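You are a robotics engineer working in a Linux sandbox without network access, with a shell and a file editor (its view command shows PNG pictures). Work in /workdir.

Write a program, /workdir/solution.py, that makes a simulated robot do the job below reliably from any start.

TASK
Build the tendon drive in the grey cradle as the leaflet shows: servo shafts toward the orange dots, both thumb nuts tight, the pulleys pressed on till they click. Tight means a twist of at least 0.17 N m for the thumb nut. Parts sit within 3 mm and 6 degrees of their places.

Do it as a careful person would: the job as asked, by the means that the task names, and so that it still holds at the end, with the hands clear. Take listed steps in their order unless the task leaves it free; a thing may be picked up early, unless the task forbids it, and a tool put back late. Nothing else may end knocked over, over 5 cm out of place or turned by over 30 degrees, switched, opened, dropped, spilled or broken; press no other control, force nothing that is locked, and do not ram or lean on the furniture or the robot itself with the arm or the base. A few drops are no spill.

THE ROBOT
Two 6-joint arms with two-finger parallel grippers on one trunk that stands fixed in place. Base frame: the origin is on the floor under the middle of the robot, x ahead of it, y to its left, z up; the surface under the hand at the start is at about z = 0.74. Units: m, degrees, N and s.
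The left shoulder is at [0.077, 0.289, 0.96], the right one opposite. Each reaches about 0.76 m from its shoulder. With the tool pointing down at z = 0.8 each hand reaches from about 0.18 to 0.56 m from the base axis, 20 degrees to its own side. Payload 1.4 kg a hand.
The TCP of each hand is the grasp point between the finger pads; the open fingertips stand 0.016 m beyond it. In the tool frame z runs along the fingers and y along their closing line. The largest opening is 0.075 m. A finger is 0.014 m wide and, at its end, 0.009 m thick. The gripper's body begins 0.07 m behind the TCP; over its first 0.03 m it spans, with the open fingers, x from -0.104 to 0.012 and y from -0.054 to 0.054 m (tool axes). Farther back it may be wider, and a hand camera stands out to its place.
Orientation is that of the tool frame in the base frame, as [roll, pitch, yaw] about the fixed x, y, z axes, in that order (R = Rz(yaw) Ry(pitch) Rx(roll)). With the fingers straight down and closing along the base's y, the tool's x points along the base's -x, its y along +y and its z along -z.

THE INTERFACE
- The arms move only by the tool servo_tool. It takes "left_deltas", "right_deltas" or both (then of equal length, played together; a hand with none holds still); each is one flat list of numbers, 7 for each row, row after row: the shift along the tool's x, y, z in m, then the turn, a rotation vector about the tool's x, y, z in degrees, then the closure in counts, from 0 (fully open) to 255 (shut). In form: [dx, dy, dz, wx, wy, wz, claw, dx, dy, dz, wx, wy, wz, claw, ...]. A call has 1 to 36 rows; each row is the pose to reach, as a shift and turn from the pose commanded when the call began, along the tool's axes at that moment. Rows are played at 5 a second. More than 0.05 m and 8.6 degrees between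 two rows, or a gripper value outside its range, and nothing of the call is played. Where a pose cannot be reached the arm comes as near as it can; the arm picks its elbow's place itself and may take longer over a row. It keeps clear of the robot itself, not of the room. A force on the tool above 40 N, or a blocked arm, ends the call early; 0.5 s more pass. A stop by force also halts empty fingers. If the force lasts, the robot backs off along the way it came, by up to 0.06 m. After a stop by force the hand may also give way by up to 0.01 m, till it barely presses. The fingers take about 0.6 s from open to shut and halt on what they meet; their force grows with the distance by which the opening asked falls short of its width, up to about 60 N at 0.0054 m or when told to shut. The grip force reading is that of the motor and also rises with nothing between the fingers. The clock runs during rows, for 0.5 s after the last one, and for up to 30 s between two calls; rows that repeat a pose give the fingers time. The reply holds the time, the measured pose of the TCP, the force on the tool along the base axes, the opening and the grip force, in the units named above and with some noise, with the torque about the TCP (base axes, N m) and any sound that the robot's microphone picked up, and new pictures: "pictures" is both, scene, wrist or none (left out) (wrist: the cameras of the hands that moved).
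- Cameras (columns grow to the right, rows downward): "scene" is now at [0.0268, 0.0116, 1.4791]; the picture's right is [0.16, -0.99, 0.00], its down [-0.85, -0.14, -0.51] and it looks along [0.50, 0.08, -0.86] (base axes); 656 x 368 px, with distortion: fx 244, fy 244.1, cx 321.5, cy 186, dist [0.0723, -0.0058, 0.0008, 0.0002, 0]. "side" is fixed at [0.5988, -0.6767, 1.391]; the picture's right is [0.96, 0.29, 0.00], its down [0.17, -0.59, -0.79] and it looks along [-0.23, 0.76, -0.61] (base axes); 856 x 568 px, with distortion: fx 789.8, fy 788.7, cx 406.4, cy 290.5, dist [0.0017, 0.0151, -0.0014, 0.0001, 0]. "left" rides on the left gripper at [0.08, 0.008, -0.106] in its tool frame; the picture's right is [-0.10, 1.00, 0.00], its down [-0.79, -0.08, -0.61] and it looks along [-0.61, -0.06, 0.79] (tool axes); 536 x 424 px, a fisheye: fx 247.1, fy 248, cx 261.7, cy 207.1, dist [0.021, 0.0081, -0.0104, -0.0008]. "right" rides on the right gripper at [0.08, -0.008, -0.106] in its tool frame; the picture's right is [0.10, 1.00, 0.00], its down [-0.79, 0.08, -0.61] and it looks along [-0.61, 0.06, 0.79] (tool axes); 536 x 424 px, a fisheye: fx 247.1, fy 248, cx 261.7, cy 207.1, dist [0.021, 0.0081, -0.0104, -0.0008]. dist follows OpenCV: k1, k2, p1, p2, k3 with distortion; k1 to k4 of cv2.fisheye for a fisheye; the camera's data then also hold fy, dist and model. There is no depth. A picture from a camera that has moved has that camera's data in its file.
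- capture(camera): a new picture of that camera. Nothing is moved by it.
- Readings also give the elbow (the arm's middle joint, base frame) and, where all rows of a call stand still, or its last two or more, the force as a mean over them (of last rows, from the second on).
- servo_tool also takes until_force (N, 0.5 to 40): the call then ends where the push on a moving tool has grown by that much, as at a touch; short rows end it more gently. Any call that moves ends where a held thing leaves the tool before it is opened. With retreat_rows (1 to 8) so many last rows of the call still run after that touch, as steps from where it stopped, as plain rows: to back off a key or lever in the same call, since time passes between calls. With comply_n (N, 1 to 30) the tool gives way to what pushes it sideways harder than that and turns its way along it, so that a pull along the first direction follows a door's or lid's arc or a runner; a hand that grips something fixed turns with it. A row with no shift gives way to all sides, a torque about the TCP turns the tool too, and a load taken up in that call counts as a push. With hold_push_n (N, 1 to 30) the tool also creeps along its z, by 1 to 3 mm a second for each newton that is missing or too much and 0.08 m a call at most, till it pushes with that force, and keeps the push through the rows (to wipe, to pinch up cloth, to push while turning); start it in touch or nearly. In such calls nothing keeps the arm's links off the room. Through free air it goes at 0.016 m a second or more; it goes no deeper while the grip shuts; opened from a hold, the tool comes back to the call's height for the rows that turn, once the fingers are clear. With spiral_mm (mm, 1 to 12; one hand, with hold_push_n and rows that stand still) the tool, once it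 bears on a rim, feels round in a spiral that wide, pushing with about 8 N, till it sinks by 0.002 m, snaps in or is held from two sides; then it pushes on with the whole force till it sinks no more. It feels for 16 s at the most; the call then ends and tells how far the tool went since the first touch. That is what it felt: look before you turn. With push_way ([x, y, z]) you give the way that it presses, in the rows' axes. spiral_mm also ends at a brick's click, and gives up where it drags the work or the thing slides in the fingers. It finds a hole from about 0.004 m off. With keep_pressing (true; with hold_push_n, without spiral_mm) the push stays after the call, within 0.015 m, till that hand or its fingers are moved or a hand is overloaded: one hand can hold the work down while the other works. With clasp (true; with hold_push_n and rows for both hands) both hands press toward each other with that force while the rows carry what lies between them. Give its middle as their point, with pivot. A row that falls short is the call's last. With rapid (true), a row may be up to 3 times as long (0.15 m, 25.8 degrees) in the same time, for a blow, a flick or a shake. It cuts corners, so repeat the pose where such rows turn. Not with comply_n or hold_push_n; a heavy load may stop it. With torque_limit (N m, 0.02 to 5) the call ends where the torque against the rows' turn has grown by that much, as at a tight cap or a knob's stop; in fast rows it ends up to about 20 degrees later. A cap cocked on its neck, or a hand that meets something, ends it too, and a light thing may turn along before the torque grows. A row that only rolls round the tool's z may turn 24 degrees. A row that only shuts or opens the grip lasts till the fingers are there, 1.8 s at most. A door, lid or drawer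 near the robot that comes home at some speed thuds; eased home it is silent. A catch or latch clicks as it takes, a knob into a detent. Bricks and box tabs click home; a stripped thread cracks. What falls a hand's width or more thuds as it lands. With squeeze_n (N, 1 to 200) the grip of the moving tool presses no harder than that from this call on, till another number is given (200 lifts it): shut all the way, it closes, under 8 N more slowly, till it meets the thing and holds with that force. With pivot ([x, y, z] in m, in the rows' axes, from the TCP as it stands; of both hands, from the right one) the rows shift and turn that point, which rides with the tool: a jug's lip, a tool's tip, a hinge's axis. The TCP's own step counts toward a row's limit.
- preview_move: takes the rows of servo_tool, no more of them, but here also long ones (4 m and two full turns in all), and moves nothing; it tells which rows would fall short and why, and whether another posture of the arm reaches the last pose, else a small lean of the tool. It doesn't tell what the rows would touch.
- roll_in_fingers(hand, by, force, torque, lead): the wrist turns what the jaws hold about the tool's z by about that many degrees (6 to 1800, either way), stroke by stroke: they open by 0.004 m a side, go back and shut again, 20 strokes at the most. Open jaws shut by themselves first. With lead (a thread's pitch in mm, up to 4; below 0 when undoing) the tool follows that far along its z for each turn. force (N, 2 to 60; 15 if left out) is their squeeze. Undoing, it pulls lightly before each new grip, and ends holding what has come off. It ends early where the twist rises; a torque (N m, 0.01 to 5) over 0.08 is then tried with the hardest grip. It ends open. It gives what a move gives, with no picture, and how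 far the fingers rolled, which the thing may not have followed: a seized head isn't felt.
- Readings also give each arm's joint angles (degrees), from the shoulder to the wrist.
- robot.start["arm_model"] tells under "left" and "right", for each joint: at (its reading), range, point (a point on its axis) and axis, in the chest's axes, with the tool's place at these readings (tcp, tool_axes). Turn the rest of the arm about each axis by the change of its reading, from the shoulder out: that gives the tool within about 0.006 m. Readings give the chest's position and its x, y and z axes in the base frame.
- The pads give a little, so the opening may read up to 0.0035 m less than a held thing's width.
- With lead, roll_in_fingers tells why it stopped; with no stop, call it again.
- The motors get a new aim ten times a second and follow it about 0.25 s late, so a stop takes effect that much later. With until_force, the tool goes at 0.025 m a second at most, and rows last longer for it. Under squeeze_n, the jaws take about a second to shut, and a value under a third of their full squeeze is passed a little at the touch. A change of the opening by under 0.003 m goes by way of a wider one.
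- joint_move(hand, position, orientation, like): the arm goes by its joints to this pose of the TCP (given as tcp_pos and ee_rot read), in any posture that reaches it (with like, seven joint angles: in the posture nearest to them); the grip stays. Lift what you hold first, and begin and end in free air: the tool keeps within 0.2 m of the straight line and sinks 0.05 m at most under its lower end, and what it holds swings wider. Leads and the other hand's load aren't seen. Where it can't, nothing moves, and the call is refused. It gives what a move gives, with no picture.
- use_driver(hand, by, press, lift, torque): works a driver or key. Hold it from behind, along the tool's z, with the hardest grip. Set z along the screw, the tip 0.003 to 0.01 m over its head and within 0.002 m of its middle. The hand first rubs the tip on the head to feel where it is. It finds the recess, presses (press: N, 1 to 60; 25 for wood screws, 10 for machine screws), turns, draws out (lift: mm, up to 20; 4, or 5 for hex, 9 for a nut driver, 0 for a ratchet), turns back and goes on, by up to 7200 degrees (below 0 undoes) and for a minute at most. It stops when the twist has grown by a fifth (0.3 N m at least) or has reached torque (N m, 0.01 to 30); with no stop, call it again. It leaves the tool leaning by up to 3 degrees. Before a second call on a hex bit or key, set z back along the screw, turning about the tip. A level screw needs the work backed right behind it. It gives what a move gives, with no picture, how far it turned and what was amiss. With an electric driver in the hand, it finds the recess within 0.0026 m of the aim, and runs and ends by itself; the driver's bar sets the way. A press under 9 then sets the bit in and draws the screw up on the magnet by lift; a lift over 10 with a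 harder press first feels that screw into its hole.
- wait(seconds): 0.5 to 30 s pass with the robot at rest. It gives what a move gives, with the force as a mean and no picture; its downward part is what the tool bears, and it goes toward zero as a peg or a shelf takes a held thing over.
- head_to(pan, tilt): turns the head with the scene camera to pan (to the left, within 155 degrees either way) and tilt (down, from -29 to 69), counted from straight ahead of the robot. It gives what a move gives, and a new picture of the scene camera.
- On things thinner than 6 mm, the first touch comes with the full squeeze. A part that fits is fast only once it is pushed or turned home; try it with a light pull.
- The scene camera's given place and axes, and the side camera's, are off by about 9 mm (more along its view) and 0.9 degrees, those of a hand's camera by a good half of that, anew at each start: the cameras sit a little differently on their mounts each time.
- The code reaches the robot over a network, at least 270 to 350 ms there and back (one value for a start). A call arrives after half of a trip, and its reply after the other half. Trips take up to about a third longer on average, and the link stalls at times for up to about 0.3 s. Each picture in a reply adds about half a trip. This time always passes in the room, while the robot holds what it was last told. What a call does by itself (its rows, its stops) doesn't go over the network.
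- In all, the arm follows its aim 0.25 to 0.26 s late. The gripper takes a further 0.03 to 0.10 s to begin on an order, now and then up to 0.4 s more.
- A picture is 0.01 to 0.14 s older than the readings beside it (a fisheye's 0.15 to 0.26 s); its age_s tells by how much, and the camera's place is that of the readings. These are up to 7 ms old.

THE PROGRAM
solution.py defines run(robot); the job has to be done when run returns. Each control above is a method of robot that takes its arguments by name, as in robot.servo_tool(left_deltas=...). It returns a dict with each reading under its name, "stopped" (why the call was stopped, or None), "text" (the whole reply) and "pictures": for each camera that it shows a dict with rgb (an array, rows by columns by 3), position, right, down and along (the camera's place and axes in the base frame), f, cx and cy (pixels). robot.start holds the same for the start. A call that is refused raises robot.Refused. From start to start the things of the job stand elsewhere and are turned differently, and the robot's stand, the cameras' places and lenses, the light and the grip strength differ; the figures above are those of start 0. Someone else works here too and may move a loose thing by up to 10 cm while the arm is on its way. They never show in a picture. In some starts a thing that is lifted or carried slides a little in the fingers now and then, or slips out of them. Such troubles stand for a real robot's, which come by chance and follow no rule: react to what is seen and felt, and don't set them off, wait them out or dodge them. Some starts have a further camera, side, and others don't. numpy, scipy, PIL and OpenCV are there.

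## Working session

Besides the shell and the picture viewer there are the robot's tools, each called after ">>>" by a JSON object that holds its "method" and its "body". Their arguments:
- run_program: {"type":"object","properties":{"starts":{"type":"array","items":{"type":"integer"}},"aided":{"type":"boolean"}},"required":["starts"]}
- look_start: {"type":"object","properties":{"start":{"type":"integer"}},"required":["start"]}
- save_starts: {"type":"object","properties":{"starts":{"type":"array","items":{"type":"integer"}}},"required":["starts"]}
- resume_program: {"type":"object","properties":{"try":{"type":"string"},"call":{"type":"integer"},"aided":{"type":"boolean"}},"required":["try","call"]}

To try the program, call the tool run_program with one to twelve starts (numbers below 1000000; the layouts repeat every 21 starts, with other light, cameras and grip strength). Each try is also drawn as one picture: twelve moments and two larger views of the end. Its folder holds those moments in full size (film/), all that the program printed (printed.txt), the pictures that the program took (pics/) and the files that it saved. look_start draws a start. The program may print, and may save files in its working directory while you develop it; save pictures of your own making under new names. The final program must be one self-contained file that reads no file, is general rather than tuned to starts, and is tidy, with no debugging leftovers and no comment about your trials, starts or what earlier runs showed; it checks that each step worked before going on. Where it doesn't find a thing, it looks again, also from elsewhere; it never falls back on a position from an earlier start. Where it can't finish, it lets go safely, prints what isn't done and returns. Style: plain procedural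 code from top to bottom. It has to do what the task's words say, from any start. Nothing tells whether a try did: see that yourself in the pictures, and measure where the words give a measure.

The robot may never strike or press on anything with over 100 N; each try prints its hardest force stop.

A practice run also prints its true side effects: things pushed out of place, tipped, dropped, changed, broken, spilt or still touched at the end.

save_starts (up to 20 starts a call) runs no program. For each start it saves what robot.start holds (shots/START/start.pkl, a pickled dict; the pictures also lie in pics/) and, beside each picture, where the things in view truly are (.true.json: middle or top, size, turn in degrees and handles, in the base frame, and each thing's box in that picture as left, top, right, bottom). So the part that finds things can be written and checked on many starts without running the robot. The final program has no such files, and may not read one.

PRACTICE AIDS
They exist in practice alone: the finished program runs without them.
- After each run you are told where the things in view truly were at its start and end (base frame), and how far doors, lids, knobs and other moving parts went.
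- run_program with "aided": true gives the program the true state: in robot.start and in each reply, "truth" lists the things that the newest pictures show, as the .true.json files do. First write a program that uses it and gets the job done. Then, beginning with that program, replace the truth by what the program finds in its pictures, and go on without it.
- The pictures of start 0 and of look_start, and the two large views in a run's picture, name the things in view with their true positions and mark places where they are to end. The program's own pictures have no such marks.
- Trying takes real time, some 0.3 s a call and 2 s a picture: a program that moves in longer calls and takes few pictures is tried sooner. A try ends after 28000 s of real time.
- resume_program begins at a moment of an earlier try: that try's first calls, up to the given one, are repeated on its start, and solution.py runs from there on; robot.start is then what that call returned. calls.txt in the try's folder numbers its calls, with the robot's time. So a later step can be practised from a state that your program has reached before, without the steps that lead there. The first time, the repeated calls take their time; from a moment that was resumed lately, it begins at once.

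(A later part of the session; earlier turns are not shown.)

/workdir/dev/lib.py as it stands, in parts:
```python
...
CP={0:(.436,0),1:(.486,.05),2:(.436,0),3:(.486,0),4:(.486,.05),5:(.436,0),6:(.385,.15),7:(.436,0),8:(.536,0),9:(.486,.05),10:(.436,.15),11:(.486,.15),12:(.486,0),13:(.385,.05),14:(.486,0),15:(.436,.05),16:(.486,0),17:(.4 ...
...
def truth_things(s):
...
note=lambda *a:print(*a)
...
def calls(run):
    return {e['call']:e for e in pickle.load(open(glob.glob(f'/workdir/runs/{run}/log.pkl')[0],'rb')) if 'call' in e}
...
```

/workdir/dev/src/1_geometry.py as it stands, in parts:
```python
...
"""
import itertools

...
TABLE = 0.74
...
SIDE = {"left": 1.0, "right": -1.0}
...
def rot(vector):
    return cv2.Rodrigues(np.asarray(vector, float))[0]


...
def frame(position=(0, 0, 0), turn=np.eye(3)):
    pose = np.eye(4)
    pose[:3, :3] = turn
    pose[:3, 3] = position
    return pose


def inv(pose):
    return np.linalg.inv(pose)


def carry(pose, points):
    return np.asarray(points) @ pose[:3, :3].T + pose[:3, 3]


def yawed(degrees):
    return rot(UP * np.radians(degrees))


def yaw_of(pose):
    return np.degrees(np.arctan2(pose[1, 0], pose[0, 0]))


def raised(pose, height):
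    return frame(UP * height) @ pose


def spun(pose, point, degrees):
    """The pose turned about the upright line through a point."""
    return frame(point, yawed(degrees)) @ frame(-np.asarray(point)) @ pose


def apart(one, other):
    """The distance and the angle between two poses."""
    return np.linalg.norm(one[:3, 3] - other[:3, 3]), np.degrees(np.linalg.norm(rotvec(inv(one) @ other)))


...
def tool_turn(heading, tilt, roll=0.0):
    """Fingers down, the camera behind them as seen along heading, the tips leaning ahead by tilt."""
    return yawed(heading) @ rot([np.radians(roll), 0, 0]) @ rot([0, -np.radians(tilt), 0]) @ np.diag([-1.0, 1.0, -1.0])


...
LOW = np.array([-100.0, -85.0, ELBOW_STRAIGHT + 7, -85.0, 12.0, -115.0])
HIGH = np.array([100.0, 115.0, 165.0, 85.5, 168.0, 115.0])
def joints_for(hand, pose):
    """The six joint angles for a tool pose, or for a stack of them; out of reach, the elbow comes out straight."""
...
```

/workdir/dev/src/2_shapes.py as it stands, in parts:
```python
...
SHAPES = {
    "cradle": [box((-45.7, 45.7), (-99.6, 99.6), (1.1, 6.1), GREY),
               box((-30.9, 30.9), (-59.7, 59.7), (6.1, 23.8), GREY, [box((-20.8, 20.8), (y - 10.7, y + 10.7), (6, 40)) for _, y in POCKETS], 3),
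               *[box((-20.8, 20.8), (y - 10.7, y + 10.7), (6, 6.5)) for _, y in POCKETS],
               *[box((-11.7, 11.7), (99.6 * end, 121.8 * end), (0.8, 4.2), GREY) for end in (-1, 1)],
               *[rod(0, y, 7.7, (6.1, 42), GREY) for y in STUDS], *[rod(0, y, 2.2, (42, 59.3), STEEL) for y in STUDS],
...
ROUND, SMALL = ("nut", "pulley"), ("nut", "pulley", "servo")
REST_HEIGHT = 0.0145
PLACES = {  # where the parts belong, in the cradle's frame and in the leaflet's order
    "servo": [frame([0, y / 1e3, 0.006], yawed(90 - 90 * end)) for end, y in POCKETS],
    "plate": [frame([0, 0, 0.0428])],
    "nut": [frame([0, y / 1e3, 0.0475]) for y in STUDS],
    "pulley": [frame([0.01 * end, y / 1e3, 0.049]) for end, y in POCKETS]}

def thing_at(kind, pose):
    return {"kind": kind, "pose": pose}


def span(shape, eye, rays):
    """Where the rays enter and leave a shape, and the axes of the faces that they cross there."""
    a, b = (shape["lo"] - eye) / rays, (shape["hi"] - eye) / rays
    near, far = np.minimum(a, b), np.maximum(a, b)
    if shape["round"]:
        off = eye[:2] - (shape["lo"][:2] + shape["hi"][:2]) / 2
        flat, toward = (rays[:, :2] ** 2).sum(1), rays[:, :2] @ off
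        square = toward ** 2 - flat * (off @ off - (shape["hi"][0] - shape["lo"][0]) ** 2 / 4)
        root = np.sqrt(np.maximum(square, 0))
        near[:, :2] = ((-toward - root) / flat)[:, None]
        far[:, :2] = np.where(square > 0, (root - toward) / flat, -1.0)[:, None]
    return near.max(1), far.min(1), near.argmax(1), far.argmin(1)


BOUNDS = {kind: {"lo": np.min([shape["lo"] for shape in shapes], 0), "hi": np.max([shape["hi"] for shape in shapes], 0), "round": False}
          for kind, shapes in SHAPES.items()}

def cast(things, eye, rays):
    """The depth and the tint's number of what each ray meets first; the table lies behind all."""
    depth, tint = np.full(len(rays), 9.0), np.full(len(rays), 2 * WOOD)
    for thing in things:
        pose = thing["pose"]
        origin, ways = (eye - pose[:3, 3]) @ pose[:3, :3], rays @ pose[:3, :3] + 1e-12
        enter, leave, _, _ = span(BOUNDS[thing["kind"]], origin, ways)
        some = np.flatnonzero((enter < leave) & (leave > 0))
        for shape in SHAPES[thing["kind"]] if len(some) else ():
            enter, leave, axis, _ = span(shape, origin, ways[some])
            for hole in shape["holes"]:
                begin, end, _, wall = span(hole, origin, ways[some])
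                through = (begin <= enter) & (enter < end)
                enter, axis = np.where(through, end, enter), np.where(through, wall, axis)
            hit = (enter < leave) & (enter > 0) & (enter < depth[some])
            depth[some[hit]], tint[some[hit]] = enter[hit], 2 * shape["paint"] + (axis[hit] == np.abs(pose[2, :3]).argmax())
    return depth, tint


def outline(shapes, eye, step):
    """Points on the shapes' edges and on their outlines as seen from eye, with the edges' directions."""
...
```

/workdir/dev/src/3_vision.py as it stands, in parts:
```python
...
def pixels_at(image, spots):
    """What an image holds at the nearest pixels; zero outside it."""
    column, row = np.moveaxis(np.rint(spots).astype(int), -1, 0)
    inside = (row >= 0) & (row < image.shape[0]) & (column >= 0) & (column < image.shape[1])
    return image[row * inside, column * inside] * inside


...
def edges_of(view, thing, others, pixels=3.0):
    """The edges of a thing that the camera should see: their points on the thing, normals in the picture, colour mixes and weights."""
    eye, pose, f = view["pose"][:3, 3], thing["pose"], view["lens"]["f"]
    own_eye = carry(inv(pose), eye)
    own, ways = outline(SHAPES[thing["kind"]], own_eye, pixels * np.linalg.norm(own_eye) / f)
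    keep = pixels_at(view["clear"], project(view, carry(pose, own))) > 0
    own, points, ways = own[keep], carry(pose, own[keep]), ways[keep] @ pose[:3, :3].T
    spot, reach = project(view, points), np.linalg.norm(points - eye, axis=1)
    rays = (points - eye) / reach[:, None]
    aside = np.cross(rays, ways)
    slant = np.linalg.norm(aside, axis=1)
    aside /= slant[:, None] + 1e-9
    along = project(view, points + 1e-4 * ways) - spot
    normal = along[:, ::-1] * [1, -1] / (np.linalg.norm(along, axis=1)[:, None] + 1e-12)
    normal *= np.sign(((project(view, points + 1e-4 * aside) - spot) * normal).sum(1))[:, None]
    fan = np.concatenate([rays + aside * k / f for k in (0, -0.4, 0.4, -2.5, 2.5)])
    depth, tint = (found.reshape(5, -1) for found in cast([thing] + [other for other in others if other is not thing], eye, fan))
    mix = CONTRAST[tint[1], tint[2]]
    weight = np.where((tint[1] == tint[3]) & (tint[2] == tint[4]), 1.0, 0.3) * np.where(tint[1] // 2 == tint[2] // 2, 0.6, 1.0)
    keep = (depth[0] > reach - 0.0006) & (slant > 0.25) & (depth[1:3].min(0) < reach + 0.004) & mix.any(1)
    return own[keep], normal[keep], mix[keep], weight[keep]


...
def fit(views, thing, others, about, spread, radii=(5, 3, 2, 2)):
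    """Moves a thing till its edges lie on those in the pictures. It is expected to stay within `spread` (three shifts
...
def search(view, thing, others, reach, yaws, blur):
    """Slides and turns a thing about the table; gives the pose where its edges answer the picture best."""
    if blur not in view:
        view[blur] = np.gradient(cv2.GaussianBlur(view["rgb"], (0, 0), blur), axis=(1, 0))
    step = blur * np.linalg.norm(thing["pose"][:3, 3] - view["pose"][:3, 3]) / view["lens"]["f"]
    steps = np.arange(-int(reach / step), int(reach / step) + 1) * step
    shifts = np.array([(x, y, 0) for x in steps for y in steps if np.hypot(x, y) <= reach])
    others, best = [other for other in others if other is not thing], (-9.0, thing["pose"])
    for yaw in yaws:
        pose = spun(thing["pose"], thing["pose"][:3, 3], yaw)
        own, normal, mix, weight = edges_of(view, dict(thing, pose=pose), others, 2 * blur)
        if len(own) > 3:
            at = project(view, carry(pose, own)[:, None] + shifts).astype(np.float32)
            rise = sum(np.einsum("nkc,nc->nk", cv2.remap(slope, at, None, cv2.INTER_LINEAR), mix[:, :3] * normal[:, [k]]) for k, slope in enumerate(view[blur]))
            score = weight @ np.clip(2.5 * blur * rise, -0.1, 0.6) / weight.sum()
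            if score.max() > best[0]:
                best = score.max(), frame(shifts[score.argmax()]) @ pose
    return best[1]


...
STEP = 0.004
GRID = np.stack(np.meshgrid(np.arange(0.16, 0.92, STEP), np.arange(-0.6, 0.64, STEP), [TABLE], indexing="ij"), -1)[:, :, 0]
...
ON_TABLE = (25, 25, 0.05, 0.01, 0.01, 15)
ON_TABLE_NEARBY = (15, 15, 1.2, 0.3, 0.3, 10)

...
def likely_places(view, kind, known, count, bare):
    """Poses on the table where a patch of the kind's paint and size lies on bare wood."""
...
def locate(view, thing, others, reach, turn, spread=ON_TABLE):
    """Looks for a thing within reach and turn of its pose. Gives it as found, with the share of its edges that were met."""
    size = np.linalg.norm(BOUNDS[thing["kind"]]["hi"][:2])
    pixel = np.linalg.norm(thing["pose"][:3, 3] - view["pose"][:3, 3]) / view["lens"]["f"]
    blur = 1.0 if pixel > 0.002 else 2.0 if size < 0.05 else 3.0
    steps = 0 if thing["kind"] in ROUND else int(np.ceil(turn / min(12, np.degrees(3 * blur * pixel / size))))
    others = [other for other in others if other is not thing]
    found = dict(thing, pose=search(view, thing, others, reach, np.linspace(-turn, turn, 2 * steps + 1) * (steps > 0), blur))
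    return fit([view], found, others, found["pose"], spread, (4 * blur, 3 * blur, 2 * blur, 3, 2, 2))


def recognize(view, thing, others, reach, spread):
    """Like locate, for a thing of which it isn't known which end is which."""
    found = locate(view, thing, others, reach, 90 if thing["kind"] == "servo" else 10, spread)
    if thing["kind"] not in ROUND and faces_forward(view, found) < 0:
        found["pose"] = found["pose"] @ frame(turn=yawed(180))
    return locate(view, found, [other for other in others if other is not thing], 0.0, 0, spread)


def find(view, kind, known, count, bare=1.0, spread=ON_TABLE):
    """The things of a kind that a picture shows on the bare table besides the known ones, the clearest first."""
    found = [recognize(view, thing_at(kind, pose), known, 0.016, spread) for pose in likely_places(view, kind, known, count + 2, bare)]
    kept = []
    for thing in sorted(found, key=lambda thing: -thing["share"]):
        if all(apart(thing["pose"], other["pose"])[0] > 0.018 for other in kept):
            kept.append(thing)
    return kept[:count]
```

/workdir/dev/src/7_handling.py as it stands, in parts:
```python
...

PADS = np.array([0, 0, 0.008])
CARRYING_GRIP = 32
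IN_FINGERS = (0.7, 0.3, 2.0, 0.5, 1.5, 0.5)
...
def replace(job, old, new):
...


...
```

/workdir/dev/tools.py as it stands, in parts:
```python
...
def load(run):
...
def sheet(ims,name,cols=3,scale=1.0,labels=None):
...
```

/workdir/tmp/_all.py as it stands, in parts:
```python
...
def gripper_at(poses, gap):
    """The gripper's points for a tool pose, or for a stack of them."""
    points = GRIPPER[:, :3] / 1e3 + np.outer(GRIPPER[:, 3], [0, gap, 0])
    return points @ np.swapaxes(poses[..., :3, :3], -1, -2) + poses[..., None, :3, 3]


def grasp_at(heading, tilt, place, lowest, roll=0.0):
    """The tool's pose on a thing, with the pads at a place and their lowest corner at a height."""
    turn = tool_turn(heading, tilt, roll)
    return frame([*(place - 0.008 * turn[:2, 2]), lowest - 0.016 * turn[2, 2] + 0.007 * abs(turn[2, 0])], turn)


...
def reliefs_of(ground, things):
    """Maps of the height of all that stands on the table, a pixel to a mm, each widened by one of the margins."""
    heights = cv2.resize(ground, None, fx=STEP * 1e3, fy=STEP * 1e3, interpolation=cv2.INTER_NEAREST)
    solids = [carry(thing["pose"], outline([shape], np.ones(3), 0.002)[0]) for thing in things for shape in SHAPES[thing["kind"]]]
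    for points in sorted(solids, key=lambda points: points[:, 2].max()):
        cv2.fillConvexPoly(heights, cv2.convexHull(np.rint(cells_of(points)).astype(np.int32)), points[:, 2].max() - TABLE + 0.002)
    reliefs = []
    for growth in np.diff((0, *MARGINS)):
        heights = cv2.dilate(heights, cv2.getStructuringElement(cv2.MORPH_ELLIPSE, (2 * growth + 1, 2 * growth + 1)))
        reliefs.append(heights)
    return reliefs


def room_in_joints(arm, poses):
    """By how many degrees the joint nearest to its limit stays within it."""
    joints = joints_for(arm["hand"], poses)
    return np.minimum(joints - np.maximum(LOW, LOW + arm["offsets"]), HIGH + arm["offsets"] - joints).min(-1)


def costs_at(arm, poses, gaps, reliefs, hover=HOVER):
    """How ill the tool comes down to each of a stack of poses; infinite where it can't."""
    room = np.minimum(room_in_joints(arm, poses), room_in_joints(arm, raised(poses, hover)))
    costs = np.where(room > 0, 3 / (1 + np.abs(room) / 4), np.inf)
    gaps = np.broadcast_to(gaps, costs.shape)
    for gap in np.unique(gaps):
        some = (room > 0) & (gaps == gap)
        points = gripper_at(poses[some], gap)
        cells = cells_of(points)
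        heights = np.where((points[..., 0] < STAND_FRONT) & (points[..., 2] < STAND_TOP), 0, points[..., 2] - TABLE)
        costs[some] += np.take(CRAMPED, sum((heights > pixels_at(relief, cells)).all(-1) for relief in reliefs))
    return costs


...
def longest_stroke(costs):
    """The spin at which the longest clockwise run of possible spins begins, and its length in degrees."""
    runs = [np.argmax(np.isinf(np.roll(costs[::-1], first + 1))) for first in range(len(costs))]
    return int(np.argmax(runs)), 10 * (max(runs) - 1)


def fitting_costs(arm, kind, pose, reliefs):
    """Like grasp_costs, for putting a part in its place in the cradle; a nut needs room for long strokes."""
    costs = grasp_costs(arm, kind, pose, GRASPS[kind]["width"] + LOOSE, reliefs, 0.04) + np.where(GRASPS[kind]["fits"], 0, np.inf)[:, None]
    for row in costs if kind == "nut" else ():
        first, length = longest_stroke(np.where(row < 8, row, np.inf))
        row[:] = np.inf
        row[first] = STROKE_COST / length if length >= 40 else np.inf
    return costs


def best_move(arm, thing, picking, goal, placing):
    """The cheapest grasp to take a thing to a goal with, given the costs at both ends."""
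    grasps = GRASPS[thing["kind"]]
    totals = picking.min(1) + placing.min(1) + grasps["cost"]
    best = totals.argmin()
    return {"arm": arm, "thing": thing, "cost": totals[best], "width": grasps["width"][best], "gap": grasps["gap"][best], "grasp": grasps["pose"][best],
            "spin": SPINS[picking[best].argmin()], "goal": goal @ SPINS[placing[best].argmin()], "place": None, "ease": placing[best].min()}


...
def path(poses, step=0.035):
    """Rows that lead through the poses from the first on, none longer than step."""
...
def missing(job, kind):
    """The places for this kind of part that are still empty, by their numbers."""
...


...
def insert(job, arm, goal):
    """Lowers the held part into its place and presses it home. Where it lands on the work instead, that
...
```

```bash
cd /workdir; ls shots/11/pics shots/8/pics; cat dev/tools.py | head -60; cat tmp/t24.py
```

```text
shots/11/pics:
000_left.json
000_left.png
000_left.true.json
000_right.json
000_right.png
000_right.true.json
000_scene.json
000_scene.png
000_scene.true.json
000_side.json
000_side.png
000_side.true.json

shots/8/pics:
000_left.json
000_left.png
000_left.true.json
000_right.json
000_right.png
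000_right.true.json
000_scene.json
000_scene.png
000_scene.true.json
000_side.json
000_side.png
000_side.true.json
import sys,pickle,glob,json,os
import numpy as np,cv2
from PIL import Image
np.set_printoptions(precision=4,suppress=True,linewidth=160)
def load(run):
    d=sorted(glob.glob(f'/workdir/runs/{run}*'))[0]
    return pickle.load(open(d+'/log.pkl','rb'))
def sheet(ims,name,cols=3,scale=1.0,labels=None):
    ims=[cv2.resize(np.ascontiguousarray(i),None,fx=scale,fy=scale,interpolation=cv2.INTER_CUBIC if scale>=1 else cv2.INTER_AREA) for i in ims]
    h=max(i.shape[0] for i in ims);w=max(i.shape[1] for i in ims)
    rows=(len(ims)+cols-1)//cols
    W=np.zeros((rows*h,min(cols,len(ims))*w,3),np.uint8)
    for k,i in enumerate(ims):
        if i.ndim==2:i=np.dstack([i]*3)
        i=i.copy()
        if labels: cv2.putText(i,str(labels[k]),(4,16),0,0.5,(0,255,0),1,cv2.LINE_AA)
        W[k//cols*h:k//cols*h+i.shape[0],k%cols*w:k%cols*w+i.shape[1]]=i
    Image.fromarray(W).save(f'/workdir/tmp/{name}.png')
def pics(L,cams=('left','right')):
    return [(i,e['tag'],c,p) for i,e in enumerate(L) for c,p in e['reply'].get('pictures',{}).items() if c in cams]
def gam(im,g=0.6): return (255*(im/255.0)**g).astype(np.uint8)
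import sys;sys.path.insert(0,'/workdir/dev')
from lib import *
note=lambda *a:print(*a);show=lambda *a:None;mm=lambda v,d=1:np.round(np.asarray(v)*1e3,d).tolist()
ims=[]
for s in (0,6,10,13,17,19):
    p=pics(load(f'005_start{s}'),('scene',))[1][3]
    class R:
        def head_to(self,**k): return {'pictures':{'scene':p}}
    job=dict(robot=R(),arms=[],built=truth_things(s)[:1],loose=[]);t=time.time()
    survey(job);print(time.time()-t)
    ims.append((np.clip(reliefs_of(job['ground'],job['built']+job['loose'])[0]*2500,0,200)+50*(cv2.resize(job['ground'],None,fx=4,fy=4,interpolation=0)>0)).astype(np.uint8)[::-1,::-1])
sheet(ims,'a',cols=3,scale=0.4)
```

```bash
cd /workdir; python3 - <<'E'
import sys;sys.path.insert(0,'dev')
from tools import *
sheet([np.array(Image.open(f'shots/{s}/pics/000_side.png').convert('RGB')) for s in (11,8)],'a',2,0.9)
E
```

```text
(no output)
```

View /workdir/tmp/a.png

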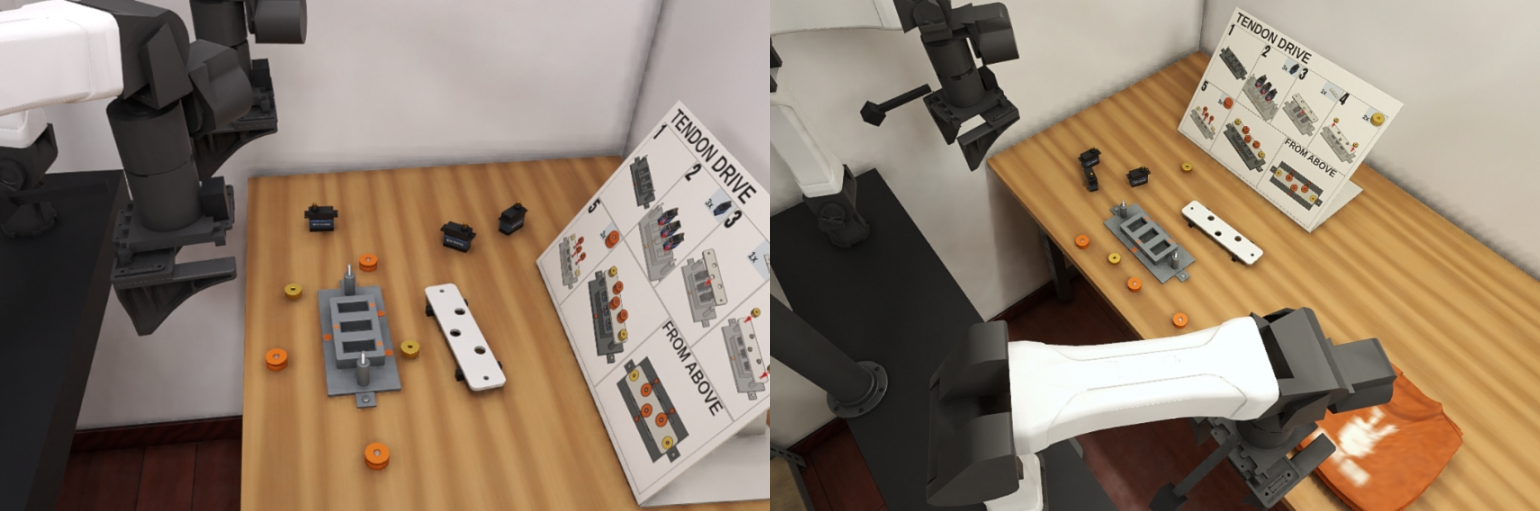

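```bash
cd /workdir; grep -l "left the tool" runs/0{19,20,21,22}*/notes.txt; cat > tmp/t31.py <<'E'
import sys;sys.path.insert(0,'/workdir/dev')
from lib import *
for run in sys.argv[1:]:
    C=calls(run);k=min(c for c in C if 'left the tool' in C[c]['reply']['text'])
    print('==',run,k)
    for c in range(k-3,k+2):
        if c not in C: continue
        r=C[c]['reply'];w=C[c]['words'];h='left' if 'left_deltas' in w else 'right'
        print(c,C[c]['name'],len(w.get(h+'_deltas',[]))//7,r.get('time_s'),r.get(h+'_tcp_pos'),r.get(h+'_ee_rot'),r.get(h+'_finger_gap'),r.get(h+'_grip_force'),[l[:200] for l in r['text'].split('\n') if not any(l.startswith(x) for x in ('time_s','left_','right_','chest','head','left j','right j'))])
E
python3 tmp/t31.py $(grep -l "left the tool" runs/0{19,20,21,22}*/notes.txt | cut -d/ -f2)
```

```text
runs/019_start10/notes.txt
runs/022_start15/notes.txt
runs/022_start7/notes.txt
== 019_start10 96
93 servo_tool 2 223.5 [0.4562, 0.3307, 0.7757] [-178.3, -1.3, 133.0] 0.0338 0.0 []
94 servo_tool 2 224.8 [0.458, 0.3299, 0.7764] [-178.9, -1.2, 132.9] 0.0338 0.1 []
95 servo_tool 2 226.6 [0.4589, 0.3299, 0.778] [-179.0, -0.9, 133.0] 0.0191 27.2 []
96 servo_tool 5 229.2 [0.4613, 0.3301, 0.8322] [-179.3, -0.7, 133.0] 0.0007 0.1 ['stopped in row 5 (left hand): the held thing left the tool; the commanded pose is now the measured one']
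97 servo_tool 1 230.2 [0.4612, 0.3301, 0.8323] [-179.3, -0.7, 133.0] 0.0007 0.1 []
== 022_start15 391
388 servo_tool 2 731.8 [0.5173, 0.1537, 0.758] [177.9, 7.8, 160.8] 0.0386 0.1 []
389 servo_tool 2 733.8 [0.5175, 0.1536, 0.7582] [177.9, 7.6, 161.0] 0.0234 28.6 []
390 servo_tool 5 735.6 [0.515, 0.1532, 0.8045] [177.9, 6.9, 160.9] 0.0234 28.6 []
391 servo_tool 18 737.9 [0.4963, 0.087, 0.8373] [178.5, 8.2, -178.1] 0.0 44.7 ['stopped in row 8 (left hand): the held thing left the tool; the commanded pose is now the measured one']
392 servo_tool 1 738.9 [0.4964, 0.087, 0.8372] [178.5, 8.1, -178.1] 0.0 44.8 []
== 022_start7 367
364 servo_tool 2 782.4 [0.3341, 0.2139, 0.7592] [-174.6, -1.5, 84.7] 0.039 0.0 []
365 servo_tool 2 783.7 [0.3318, 0.2159, 0.7581] [-174.0, -1.8, 84.6] 0.039 0.0 []
366 servo_tool 2 785.8 [0.3316, 0.217, 0.7573] [-173.6, -1.9, 84.5] 0.0233 29.2 []
367 servo_tool 5 788.8 [0.3304, 0.2176, 0.8088] [-173.1, -2.1, 84.4] 0.0002 11.9 ['stopped in row 5 (left hand): the held thing left the tool; the commanded pose is now the measured one']
368 servo_tool 1 789.8 [0.3305, 0.2172, 0.8089] [-173.2, -2.1, 84.4] 0.0002 11.4 ['stopped in row 1 (left hand): the held thing left the tool; the commanded pose is now the measured one']
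```

```bash
cd /workdir; python3 dev/s.py 022_start13; grep -n "other arm" -B3 runs/022_start13/notes.txt | cut -c1-400 | head -20; cat > tmp/t32.py <<'E'
import sys;sys.path.insert(0,'/workdir/dev')
from lib import *
C=calls('022_start13');k=min(c for c in C if 'other arm' in C[c]['reply']['text'])
for c in (k-1,k):
    print(c,C[c]['name'],C[c]['reply']['text'])
E
python3 tmp/t32.py
```

```text
== 022_start13
27 servo [480 198] 52 L t0 -> 2 c1.7  i0.9 s0.83 s0.83 g19.0 L12.2 P1.2 check 0.75 [-0.1 -0.4 -0. 
58 servo [284 3] -168 L t5 -> None c9.6  i0.88 s0.89 s0.56 g53.3 set down [-1.1 0.2 -3.9]
80 servo [351 266] -60 L t0 -> 0 c1.7  i0.82 s0.78 s0.82 g19.1 L19.9 L12.4 P-0.1 check 0.81 [0. -0.9 0.1
114 servo [568 123] -117 R t50 -> None c14.1  i0.78 s0.73 s0.19 SETBA the servo is not where it was
129 servo [567 123] -117 R t50 -> None c14.1  i0.78 s0.78 s0.25 SETBA the servo is not where it was
144 servo [568 123] -117 R t50 -> None c14.3  i0.78 s0.76 s0.4 SETBA the servo is not where it was
167 servo [565 124] -118 R t50 -> None c14.1  i0.79 i0.8 SETBA the right arm did not get there: out of reach
182 servo [567 122] -117 R t50 -> None c14.1  i0.79 s0.8 s0.26 SETBA the servo is not where it was
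167 servo_tool time_s: 376.8
left_tcp_pos: [0.5573, 0.1358, 0.8579]
left_ee_rot: [175.9, 17.0, 141.8]
left_wrist_force: [-3.8, 1.9, -0.4]
left_mean force: [-3.62, 1.26, -0.34]
left_torque: [0.04, 0.02, 0.01]
left_finger_gap: 0.0601
left_grip_force: 0.0
left_joint angles: [19.3, 56.3, 0.0, 49.0, 57.4, 88.5, -18.0]
left_elbow: [0.2847, 0.221, 1.1078]
right_tcp_pos: [0.2698, -0.2997, 1.1407]
right_ee_rot: [179.9, 38.0, 179.9]
right_wrist_force: [1.2, 0.9, 1.8]
right_mean force: [0.01, 1.01, 0.88]
right_torque: [-0.01, 0.03, -0.04]
right_finger_gap: 0.0598
right_grip_force: 0.0
right_joint angles: [0.1, -26.5, 0.0, 90.6, 77.8, 90.0, 0.1]
right_elbow: [-0.0388, -0.2979, 1.1943]
left joints allow a turn about the tool's z of: [100.0, -140.0]
chest position: [0.0001, 0.0, 0.9601]
chest axes: [[1.0, 0.0, 0.0], [0.0, 1.0, 0.0], [0.0, 0.0, 1.0]]
head pan, tilt: [0.0, 56.1]
168 servo_tool time_s: 383.4
left_tcp_pos: [0.5575, 0.1357, 0.858]
left_ee_rot: [175.9, 17.0, 141.8]
left_wrist_force: [-2.7, 0.6, -0.9]
left_torque: [0.0, 0.03, 0.02]
left_finger_gap: 0.0601
left_grip_force: 0.1
left_joint angles: [19.3, 56.3, 0.0, 48.9, 57.4, 88.5, -18.0]
left_elbow: [0.2847, 0.221, 1.1078]
right_tcp_pos: [0.5775, 0.0365, 0.9411]
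right_ee_rot: [-179.0, 49.9, -126.1]
right_wrist_force: [-3.3, -1.7, -1.4]
right_torque: [-0.01, 0.01, -0.03]
right_finger_gap: 0.0339
right_grip_force: 0.1
right_joint angles: [29.5, 48.6, 0.0, 55.7, 28.1, 72.6, -16.2]
right_elbow: [0.2479, -0.1896, 1.1335]
right hand out of reach, approached as far as the arm can: row 19 (row 19: the arm would meet the other arm; short by 0.031 m and 3.0 degrees)
right joints allow a turn about the tool's z of: [130.0, -100.0]
chest position: [0.0001, 0.0, 0.9601]
chest axes: [[1.0, 0.0, 0.0], [0.0, 1.0, 0.0], [0.0, 0.0, 1.0]]
head pan, tilt: [0.0, 56.1]
```

```bash
cd /workdir; grep -h "twists" runs/02[012]*/notes.txt runs/019*/notes.txt | grep -v "0, 0, 0, 0, 0\]" | cut -c1-200; grep -h "stroke" runs/022_start2/notes.txt | cut -c1-120 | head -14; cat shots/0/pics/000_side.true.json | python3 -c "
import json,sys
for t in json.load(sys.stdin)['things'][:20]: print({k:v for k,v in t.items() if k!='box'})" | sort -u -k2,3 | cut -c1-200
```

```text
367 692s     twists [0.1, 0.22, 0.3, 0.36] [36, 36, 36, 31, 27]
537 990s     twists [0.17, 0.18, 0.15, 0.21, 0.24, 0.23, 0.28, 0.29, 0.31, 0.26, 0.29] [81, 77, 74, 74, 72, 67, 62, 56, 51, 45, 40, 34]
365 732s     twists [0.25, 0.33] [159, 156, 150]
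502 986s     twists [0.19, 0.2, 0.22, 0.23, 0.19, 0.2, 0.2, 0.23, 0.23, 0.25, 0.33] [-140, -144, -150, -156, -161, -162, -162, -165, -170, -176, 179, 173]
395 777s     twists [0.21, 0.38] [-49, -53, -58]
564 1088s     twists [0.12, 0.16, 0.23, 0.21, 0.22, 0.26, 0.26, 0.27, 0.27, 0.27, 0.3] [85, 84, 83, 78, 73, 67, 62, 56, 51, 45, 40, 34]
319 669s     twists [0.27, 0.32, 0.4] [61, 57, 52, 48]
205 463s     twists [0.03, 0.02, 0.05, 0.03, 0.01]
298 627s     twists [0.27, 0.26, 0.2, 0.12, 0.25, 0.29, 0.37]
333 697s     twists [-0.01, 0.03, -0.01, 0.03, 0.05]
170 371s     twists [0.05, 0.02, 0.04, 0.04, 0.06]
254 526s     twists [0.11, 0.24, 0.29, 0.33, 0.39]
223 501s     twists [0.08, 0.03, 0.05, 0.06, 0.05]
312 663s     twists [0.16, 0.27, 0.47]
351 739s     twists [0.09, 0.06, 0.06, 0.01, 0.04]
441 907s     twists [0.18, 0.22, 0.23, 0.19, 0.23, 0.22, 0.27, 0.17, 0.3, 0.32, 0.33]
315 633s     stroke 210 210 False 0.08 24.0 [-0.5  0.7 -2.6]
322 646s     stroke 210 211 False 0.03 24.2 [ 0.1  1.3 -1.2]
329 659s     stroke 210 211 False 0.11 23.9 [ 0.5  0.9 -1.5]
336 672s     stroke 210 211 False 0.08 23.9 [ 0.1  2.  -1.4]
343 685s     stroke 210 210 False 0.06 23.4 [-0.1  1.3 -1.8]
350 698s     stroke 210 211 False 0.04 23.4 [ 0.   1.5 -2. ]
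357 711s     stroke 210 211 False 0.09 23.6 [ 0.3  1.1 -1.7]
364 724s     stroke 210 211 False 0.1 23.6 [-0.5  1.6 -2.7]
371 737s     stroke 210 210 False 0.05 23.5 [-0.2  0.9 -3.2]
378 750s     stroke 210 211 False 0.07 23.4 [ 0.   1.6 -2.2]
385 762s     stroke 210 180 True -0.04 23.7 [-1.6  1.3 -1.8]
468 924s     stroke 210 210 False 0.08 23.8 [ 0.8  1.7 -1. ]
475 936s     stroke 210 210 False 0.07 23.9 [ 1.3  2.8 -1.1]
482 950s     stroke 210 211 False -0.03 23.5 [-0.3  1.7 -0.7]
{'name': 'clamp plate', 'centre': [0.61, 0.054, 0.756], 'size': [0.196, 0.046, 0.005], 'yaw': -95.0, 'tilt': 0, 'foot_top_z': [0.754, 0.759]}
{'name': 'plate rest', 'centre': [0.61, 0.054, 0.747], 'size': [0.134, 0.06, 0.014], 'yaw': -95.0, 'tilt': 0, 'foot_top_z': [0.74, 0.754]}
{'name': 'servo', 'centre': [0.375, 0.268, 0.765], 'size': [0.02, 0.054, 0.05], 'yaw': 27.0, 'tilt': 0, 'foot_top_z': [0.74, 0.79]}
{'name': 'tendon pulley', 'centre': [0.487, -0.118, 0.747], 'size': [0.028, 0.028, 0.014], 'yaw': 179.0, 'tilt': 0, 'foot_top_z': [0.74, 0.754]}
{'name': 'thumb nut', 'centre': [0.417, -0.233, 0.746], 'size': [0.025, 0.025, 0.013], 'yaw': -107.0, 'tilt': 0, 'foot_top_z': [0.74, 0.753]}
```

```bash
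cd /workdir; cp -r dev/src dev/src_v022; python3 - <<'E'
import re
def sub(f,a,b,n=1):
    s=open(f).read();assert s.count(a)>=1,(f,a);open(f,'w').write(s.replace(a,b) if n==0 else s.replace(a,b,n))
f='dev/src/2_shapes.py'
sub(f,'''def thing_at(kind, pose):
    return {"kind": kind, "pose": pose}
''','''UPRIGHT = (0, 0, 0)
FALLS = {"servo": [(0, 75, 0), (0, -75, 0), (90, 0, 0), (-90, 0, 0), (0, -156, 0)],  # how a fallen part can lie, as rotation vectors
         "nut": [(0, 90, 0), (0, 180, 0)], "pulley": [(0, 90, 0), (0, 180, 0)]}


def thing_at(kind, pose, fall=UPRIGHT):
    return {"kind": kind, "pose": pose, "fall": fall}
''')
sub(f,'''def cast(things''','''def middle_of(thing):
    bounds = BOUNDS[thing["kind"]]
    return carry(thing["pose"], (bounds["lo"] + bounds["hi"]) / 2)


def points_of(thing):
    return carry(thing["pose"], outline(SHAPES[thing["kind"]], np.ones(3), 0.004)[0])


def lying(kind, fall):
    """The pose of a part that has fallen over and rests at the origin."""
    thing = thing_at(kind, frame(turn=rot(np.radians(fall))))
    return frame(-np.array([*middle_of(thing)[:2], points_of(thing)[:, 2].min()]) * any(fall)) @ thing["pose"]


def cast(things''')

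f='dev/src/3_vision.py'
sub(f,'''pose = spun(thing["pose"], thing["pose"][:3, 3], yaw)''','''pose = spun(thing["pose"], middle_of(thing), yaw)''')
sub(f,'''ON_TABLE_NEARBY = (15, 15, 1.2, 0.3, 0.3, 10)''','''ON_TABLE_NEARBY = (15, 15, 1.2, 0.01, 0.01, 10)''')
sub(f,'''    steps = 0 if thing["kind"] in ROUND else int(''','''    steps = 0 if thing["kind"] in ROUND and abs(thing["pose"][2, 2]) > 0.9 else int(''')
sub(f,'''    return fit([view], found, others, found["pose"], spread, (4 * blur''','''    return fit([view], found, others, frame(middle_of(found)), spread, (4 * blur''')
sub(f,'''def find(view, kind, known, count, bare=1.0, spread=ON_TABLE):
    """The things of a kind that a picture shows on the bare table besides the known ones, the clearest first."""
    found = [recognize(view, thing_at(kind, pose), known, 0.016, spread) for pose in likely_places(view, kind, known, count + 2, bare)]
''','''def identify(view, thing, others, dropped):
    """Recognizes a loose part from nearby. If it doesn't look upright, or may have been dropped, all ways to lie are tried."""
    kind, others = thing["kind"], [other for other in others if other is not thing]
    spot = frame([*middle_of(thing)[:2], TABLE], yawed(yaw_of(thing["pose"])))
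    tries = [recognize(view, thing_at(kind, spot) if any(thing["fall"]) else thing, others, 0.02, ON_TABLE_NEARBY)]
    if dropped or tries[0]["share"] < 0.7:
        tries += [locate(view, thing_at(kind, spot @ lying(kind, fall), fall), others, 0.02, 180) for fall in FALLS.get(kind, ())]
        tries += [recognize(view, thing_at(kind, raised(spot, height)), others, 0.025, (15, 15, 8, 5, 5, 10))
                  for height in (0, REST_HEIGHT) if kind == "plate"]
    note("    lies", [round(each["share"], 2) for each in tries])  # dev
    found = max(tries, key=lambda each: each["share"] + 0.05 * (each is tries[0]))
    if not any(found["fall"]) and found["pose"][2, 2] > np.cos(np.radians(2)):
        foot = TABLE + REST_HEIGHT * (kind == "plate" and found["pose"][2, 3] > TABLE + REST_HEIGHT / 2)
        found["pose"] = frame([*found["pose"][:2, 3], foot], yawed(yaw_of(found["pose"])))
    return found


def find(view, kind, known, count, bare=1.0):
    """The things of a kind that the head's picture shows on the bare table besides the known ones, the clearest first."""
    found = [recognize(view, thing_at(kind, pose), known, 0.016, ON_TABLE) for pose in likely_places(view, kind, known, count + 2, bare)]
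''')
E
cat > dev/src/4_planning.py <<'E'


# ---------------------------------------------------------------- choosing grasps

def gripper_points():
    """Points on the gripper, its camera and the wrist in mm: x, y, z, and how far each moves with the opening."""
    points = []
    for z in range(16, -45, -4):
        front, thick = np.interp(-z, (-16, -1, 19, 36, 45), (-6, -16, -32, -49, -62)), np.interp(-z, (-16, 12, 35, 50), (8, 9, 16, 22))
        points += itertools.product(np.linspace(front, 7.5, int(-front / 7) + 3), (0, thick), [z])
    points += itertools.product(np.linspace(-100, 8, 8), (0, 12, 25), [-45])
    fingers = [(x, y * side, z, side / 2) for x, y, z in points for side in (-1, 1)]
    body = itertools.product(np.linspace(-104, 12, 6), np.linspace(-54, 54, 6), [-70], [0])
    camera = [(x, y, z, 0) for x, z in ((70, -113), (80, -106), (90, -98), (98, -108), (105, -118)) for y in range(-21, 22, 7)]
    wrist = itertools.product((-80, -8), (-36, 36), [-195], [0])
    return np.array([*fingers, *body, *camera, *wrist], float)


GRIPPER = gripper_points()
PADS = np.array([0, 0, 0.008])
MARGINS, CRAMPED = (2, 4, 7, 12, 20), (np.inf, 9, 5, 2.5, 1, 0)  # room beside the gripper in mm; the cost by how many of these it has
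HOVER, LOOSE = 0.055, 0.007
STAND_FRONT, STAND_TOP = 0.185, 0.885  # the robot's own stand
STROKE_COST = 600  # for a nut, this over the length of its strokes
TIPPING = 80  # by how much a fallen part is turned toward upright in one move
SPINS = np.array([frame(turn=yawed(angle)) for angle in range(0, 360, 10)])


def gripper_at(poses, gap):
    """The gripper's points for a tool pose, or for a stack of them."""
    points = GRIPPER[:, :3] / 1e3 + np.outer(GRIPPER[:, 3], [0, gap, 0])
    return points @ np.swapaxes(poses[..., :3, :3], -1, -2) + poses[..., None, :3, 3]


def grasp_at(heading, tilt, place, lowest, roll=0.0):
    """The tool's pose on a thing, with the pads at a place and their lowest corner at a height."""
    turn = tool_turn(heading, tilt, roll)
    return frame([*(place - (turn @ PADS)[:2]), lowest - 0.016 * turn[2, 2] + 0.007 * abs(turn[2, 0])], turn)


@functools.cache
def grasps_for(kind, fall):
    """For each way to hold a part: the tool's pose on it, the skew with which the tool comes to it, the width there,
    the opening to come with, the cost, and whether the part can be fitted so or only be put somewhere better."""
    if any(fall):
        lie, width = lying(kind, fall), 2 * BOUNDS[kind]["hi"][0 if fall[0] else 1]
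        *place, height = carry(lie, [0, 0, 0.0287 if kind == "servo" else 0.008])
        rows = [(inv(lie) @ grasp_at(heading + fall[0], tilt, place, max(0.002, height - 0.011)), 0, width, width + 0.014, abs(tilt - 10) / 20, False)
                for heading in (0, 180) for tilt in np.arange(-32, 55, 3)]
    elif kind == "servo":
        rows = [(grasp_at(heading, tilt, (0, 0), 0.0215), 0, 0.0196, 0.034, tilt / 12, tilt <= 35) for heading in (0, 180) for tilt in range(0, 56, 5)]
        rows += [(grasp_at(heading, tilt, (0, 0), 0.0215), 0, 0.054, 0.068, 3 + tilt / 12, False) for heading in (90, 270) for tilt in range(0, 56, 5)]
        rows += [(grasp_at(90 - 90 * end, 55, (-0.012 * end, 0), 0.0215), skew, 0.0196, 0.04, 9 + abs(skew) / 3, False)
                 for end in (-1, 1) for skew in (-14, 0, 14)]
    elif kind == "plate":
        levels = [(-0.004, 0), (0.0001, 0)] + [(-0.005 - abs(roll) / 12e3, roll) for roll in (-12, -8, -4, 4, 8, 12)]
        rows = [(grasp_at(90 * end, tilt, (0, along / 1e3), lowest, roll), 0, 0.0468, 0.06,
                 tilt ** 2 / 500 + abs(along) / 10 + abs(roll) / 2 + (lowest > 0), tilt <= 40 and abs(along) <= 40)
                for end in (-1, 1) for tilt in range(-20, 51, 10) for along in (*range(-40, 41, 10), -84 * end) for lowest, roll in levels]
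        rows += [(grasp_at(90 * end, 50, (0, -0.084 * end), lowest, roll), skew, 0.0468, 0.06 + abs(skew) / 2e3, 16 + abs(skew) + abs(roll) / 2, False)
                 for end in (-1, 1) for skew in (-24, -18, -12, 12, 18, 24) for lowest, roll in levels]
    else:
        width, lowest = 2 * BOUNDS[kind]["hi"][0], 0.003 if kind == "nut" else 0.002
        rows = [(grasp_at(0, tilt, (0, 0), lowest), 0, width, width + 0.014, tilt / 8, tilt <= 30) for tilt in range(0, 51, 5)]
        rows += [(grasp_at(0, tilt, (0, 0), (tilt - 49) / 1e3), 0, width, width + 0.014, tilt - 44, False) for tilt in (52, 54, 56)]
    grasps = dict(zip(("pose", "skew", "width", "gap", "cost", "fits"), map(np.array, zip(*rows))))
    return dict(grasps, approach=np.array([spun(pose, carry(pose, PADS), skew) for pose, skew in zip(grasps["pose"], grasps["skew"])]))


def cells_of(points):
    return ((points[..., :2] - GRID[0, 0, :2] + STEP / 2) * 1e3)[..., ::-1]


def reliefs_of(ground, things):
    """Maps of the height of all that stands on the table, a pixel to a mm, each widened by one of the margins."""
    heights = cv2.resize(ground, None, fx=STEP * 1e3, fy=STEP * 1e3, interpolation=cv2.INTER_NEAREST)
    solids = [carry(thing["pose"], outline([shape], np.ones(3), 0.002)[0]) for thing in things for shape in SHAPES[thing["kind"]]]
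    for points in sorted(solids, key=lambda points: points[:, 2].max()):
        cv2.fillConvexPoly(heights, cv2.convexHull(np.rint(cells_of(points)).astype(np.int32)), points[:, 2].max() - TABLE + 0.002)
    reliefs = []
    for growth in np.diff((0, *MARGINS)):
        heights = cv2.dilate(heights, cv2.getStructuringElement(cv2.MORPH_ELLIPSE, (2 * growth + 1, 2 * growth + 1)))
        reliefs.append(heights)
    return reliefs


def room_in_joints(arm, poses):
    """By how many degrees the joint nearest to its limit stays within it."""
    joints = joints_for(arm["hand"], poses)
    return np.minimum(joints - np.maximum(LOW, LOW + arm["offsets"]), HIGH + arm["offsets"] - joints).min(-1)


def costs_at(arm, poses, gaps, reliefs, hover=HOVER):
    """How ill the tool comes down to each of a stack of poses; infinite where it can't."""
    room = np.minimum(room_in_joints(arm, poses), room_in_joints(arm, raised(poses, hover)))
    costs = np.where(room > 0, 3 / (1 + np.abs(room) / 4), np.inf)
    gaps = np.broadcast_to(gaps, costs.shape)
    for gap in np.unique(gaps):
        some = (room > 0) & (gaps == gap)
        points = gripper_at(poses[some], gap)
        cells = cells_of(points)
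        heights = np.where((points[..., 0] < STAND_FRONT) & (points[..., 2] < STAND_TOP), 0, points[..., 2] - TABLE)
        costs[some] += np.take(CRAMPED, sum((heights > pixels_at(relief, cells)).all(-1) for relief in reliefs))
    return costs


def grasp_costs(arm, kind, pose, tools, gaps, reliefs, hover=HOVER):
    """The costs of the tool's poses on a part, by grasp and by spin; only round parts have more than one spin."""
    spins = SPINS if kind in ROUND else SPINS[:1]
    return costs_at(arm, pose @ spins @ tools[:, None], gaps[:, None], reliefs, hover)


def longest_stroke(costs):
    """The spin at which the longest clockwise run of possible spins begins, and its length in degrees."""
    runs = [np.argmax(np.isinf(np.roll(costs[::-1], first + 1))) for first in range(len(costs))]
    return int(np.argmax(runs)), 10 * (max(runs) - 1)


def fitting_costs(arm, kind, pose, reliefs):
    """Like grasp_costs, for putting a part in its place in the cradle; a nut needs room for long strokes."""
    grasps = grasps_for(kind, UPRIGHT)
    costs = grasp_costs(arm, kind, pose, grasps["pose"], grasps["width"] + LOOSE, reliefs, 0.04) + np.where(grasps["fits"], 0, np.inf)[:, None]
    for row in costs if kind == "nut" else ():
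        first, length = longest_stroke(np.where(row < 8, row, np.inf))
        row[:] = np.inf
        row[first] = STROKE_COST / length if length >= 40 else np.inf
    return costs


def best_move(arm, thing, picking, goal, placing):
    """The cheapest grasp to take a thing to a goal with, given the costs at both ends."""
    grasps = grasps_for(thing["kind"], thing["fall"])
    totals = picking.min(1) + placing.min(1) + grasps["cost"]
    best = totals.argmin()
    return {"arm": arm, "thing": thing, "cost": totals[best], "width": grasps["width"][best], "gap": grasps["gap"][best],
            "grasp": grasps["pose"][best], "approach": SPINS[picking[best].argmin()] @ grasps["approach"][best],
            "goal": goal @ SPINS[placing[best].argmin()], "place": None, "ease": placing[best].min()}


def free_spots(job, kind, fall, reliefs):
    """Some poses for a part on the bare table, clear of all else, from those nearest to the cradle and the robot."""
    spots = GRID[::8, ::8].reshape(-1, 3)
    spots = spots[np.argsort(np.linalg.norm(spots - job["built"][0]["pose"][:3, 3] + [0.1, 0, 0], axis=1))][:400]
    poses = np.array([frame(spot) for spot in spots])[:, None] @ SPINS[::3] @ lying(kind, fall)
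    points = points_of(thing_at(kind, np.eye(4)))[::3] @ np.swapaxes(poses[..., :3, :3], -1, -2) + poses[..., None, :3, 3]
    poses = poses[~pixels_at(reliefs[-1], cells_of(points)).any(-1)][:900]
    return poses[::11 if len(poses) > 500 else 5 if len(poses) > 200 else 1]


def plan_move(job, things):
    """The best next move for one of some like things: to its place, or toward upright if it has fallen over,
    or else to a spot from which that can be done."""
    arms, kind, fall = job["arms"], things[0]["kind"], things[0]["fall"]
    grasps, reliefs = grasps_for(kind, fall), reliefs_of(job["ground"], job["built"] + job["loose"])

    def picking_at(pose, reliefs):
        return {arm["hand"]: grasp_costs(arm, kind, pose, grasps["approach"], grasps["gap"], reliefs) for arm in arms}

    def placing_at(arm, pose):
        play_room = REST_HEIGHT if kind == "plate" else 0.004 * any(fall)
        return grasp_costs(arm, kind, raised(pose, play_room), grasps["pose"], grasps["gap"], reliefs)

    def direct_move(thing, picking):
        return min((dict(best_move(arm, thing, picking[arm["hand"]], goal, placing), place=number)
                    for arm, number, goal, placing in ends), key=lambda move: move["cost"])

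    if any(fall):
        tipped = np.multiply(fall, max(0, 1 - TIPPING / np.linalg.norm(fall)))
        ends = [(arm, None, goal, placing_at(arm, goal)) for goal in free_spots(job, kind, tipped, reliefs) for arm in arms]
    else:
        goals = {number: job["built"][0]["pose"] @ place for number, place in missing(job, kind).items()}
        ends = [(arm, number, goal, fitting_costs(arm, kind, goal, reliefs)) for number, goal in goals.items() for arm in arms]
    starts = [(thing, picking_at(thing["pose"], reliefs_of(job["ground"], job["built"] + without(job["loose"], thing)))) for thing in things]
    best = min((direct_move(thing, picking) for thing, picking in starts), key=lambda move: move["cost"])
    for pose in free_spots(job, kind, fall, reliefs) if best["cost"] > 13 else ():
        onward = direct_move(thing_at(kind, pose, fall), picking_at(pose, reliefs))["cost"] + 6
        for arm in arms if onward < best["cost"] else ():
            placing = placing_at(arm, pose)
            for thing, picking in starts:
                move = best_move(arm, thing, picking[arm["hand"]], pose, placing)
                best = min(best, dict(move, cost=move["cost"] / 2 + onward), key=lambda move: move["cost"])
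    return best
E
python3 - <<'E'
def sub(f,a,b,n=1):
    s=open(f).read();assert s.count(a)>=1,(f,a);open(f,'w').write(s.replace(a,b) if n==0 else s.replace(a,b,n))
sub('/workdir/dev/src/1_geometry.py','import itertools','import functools\nimport itertools')
sub('/workdir/dev/src/2_shapes.py','''def span(''','''def without(things, thing):
    return [other for other in things if other is not thing]


def span(''')
f='/workdir/dev/src/3_vision.py'
sub(f,'[other for other in others if other is not thing]','without(others, thing)',0)
sub('/workdir/dev/src/7_handling.py','PADS = np.array([0, 0, 0.008])\n','')
E
cat > tmp/t21.py <<'E'
import sys;sys.path.insert(0,'/workdir/dev')
from lib import *
def fake_job(s):
    T=truth_things(s);cx,cy=CP[s]
    ground=np.zeros(GRID.shape[:2],np.float32);ground[GRID[...,1]>cy+0.42]=0.4;ground[GRID[...,0]<cx-0.155]=0.0001
    ground=np.maximum(ground,np.clip((GRID[...,0]-cx-0.275)*3.5,0,0.4)*(GRID[...,1]>cy-0.17)*(GRID[...,1]<cy+0.17)).astype(np.float32);ground[(GRID[...,1]<cy-0.42)]=0.05
    return dict(arms=[dict(hand=h,offsets=np.zeros(6)) for h in SIDE],built=T[:1],loose=T[1:],ground=ground)
def describe(m):
    g=m['thing']['pose']@m['approach'];tilt=np.degrees(np.arcsin(-g[2,0]));roll=np.degrees(np.arcsin(g[2,1]));kind=m['thing']['kind'];h=m['grasp']
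    skew=apart(m['approach'],m['grasp'])[1]
    return '%s%s%.0f%s(%.0f)'%(m['arm']['hand'][0].upper(),'*' if m['place'] is None else '',tilt,'/%.0f/r%.0f/s%.0f'%((h[1,3]+0.008*h[1,2])*1e3,roll,skew) if kind=='plate' else 'e' if m['width']>0.05 else '',m['cost'])
if __name__=='__main__':
  kinds=[a for a in sys.argv[1:] if not a.isdigit()] or list(PLACES)
  for s in [int(a) for a in sys.argv[1:] if a.isdigit()] or range(21):
    job=fake_job(s);out=[];t0=time.time()
    for kind in PLACES:
        out.append('| '+kind[:2])
        if kind not in kinds:
            job['loose']=[t for t in job['loose'] if t['kind']!=kind];job['built']+=[dict(thing_at(kind,job['built'][0]['pose']@p),place=n) for n,p in enumerate(PLACES[kind])];continue
        while missing(job,kind) and any(t['kind']==kind for t in job['loose']) and len(out)<25:
            m=plan_move(job,[t for t in job['loose'] if t['kind']==kind])
            if np.isinf(m['cost']): out.append('FAIL');job['loose']=[t for t in job['loose'] if t['kind']!=kind];break
            out.append(describe(m))
            job['loose']=[t for t in job['loose'] if t is not m['thing']]
            if m['place'] is None: job['loose'].append(thing_at(kind,m['goal']))
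            else: job['built'].append(dict(thing_at(kind,m['goal']),place=m['place']))
    print(s,' '.join(out),'%.0fs'%(time.time()-t0),flush=True)
E
(python3 tmp/t21.py plate 0 1 2 3 4 5 6 7 8 9 10 > tmp/o1.txt &  python3 tmp/t21.py plate 11 12 13 14 15 16 17 18 19 20 > tmp/o2.txt; wait); cat tmp/o1.txt tmp/o2.txt
```

```text
0 | se | pl L*-20/0/r-12/s0(16) L10/20/r0/s0(6) | nu | pu 13s
1 | se | pl L40/20/r4/s0(14) | nu | pu 16s
2 | se | pl L40/20/r4/s0(13) | nu | pu 18s
3 | se | pl R30/-20/r0/s0(7) | nu | pu 0s
4 | se | pl R*50/-84/r0/s0(21) L-20/10/r0/s0(7) | nu | pu 17s
5 | se | pl L40/20/r0/s0(8) | nu | pu 0s
6 | se | pl L10/20/r0/s0(5) | nu | pu 0s
7 | se | pl L10/20/r0/s0(6) | nu | pu 0s
8 | se | pl R*49/-84/r-8/s24(36) L-20/0/r0/s0(7) | nu | pu 9s
9 | se | pl L*-0/0/r-12/s0(16) L10/20/r0/s0(7) | nu | pu 16s
10 | se | pl L10/20/r0/s0(6) | nu | pu 1s
11 | se | pl L30/20/r8/s0(14) | nu | pu 9s
12 | se | pl L*50/30/r0/s0(18) L10/20/r0/s0(7) | nu | pu 12s
13 | se | pl L10/20/r0/s0(5) | nu | pu 1s
14 | se | pl L40/20/r8/s0(17) | nu | pu 16s
15 | se | pl L-20/20/r-4/s0(13) | nu | pu 0s
16 | se | pl R40/-20/r-8/s0(16) | nu | pu 8s
17 | se | pl R40/-20/r-8/s0(15) | nu | pu 9s
18 | se | pl L10/20/r0/s0(5) | nu | pu 1s
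19 | se | pl R10/-20/r0/s0(6) | nu | pu 1s
20 | se | pl L30/20/r0/s0(7) | nu | pu 0s
```

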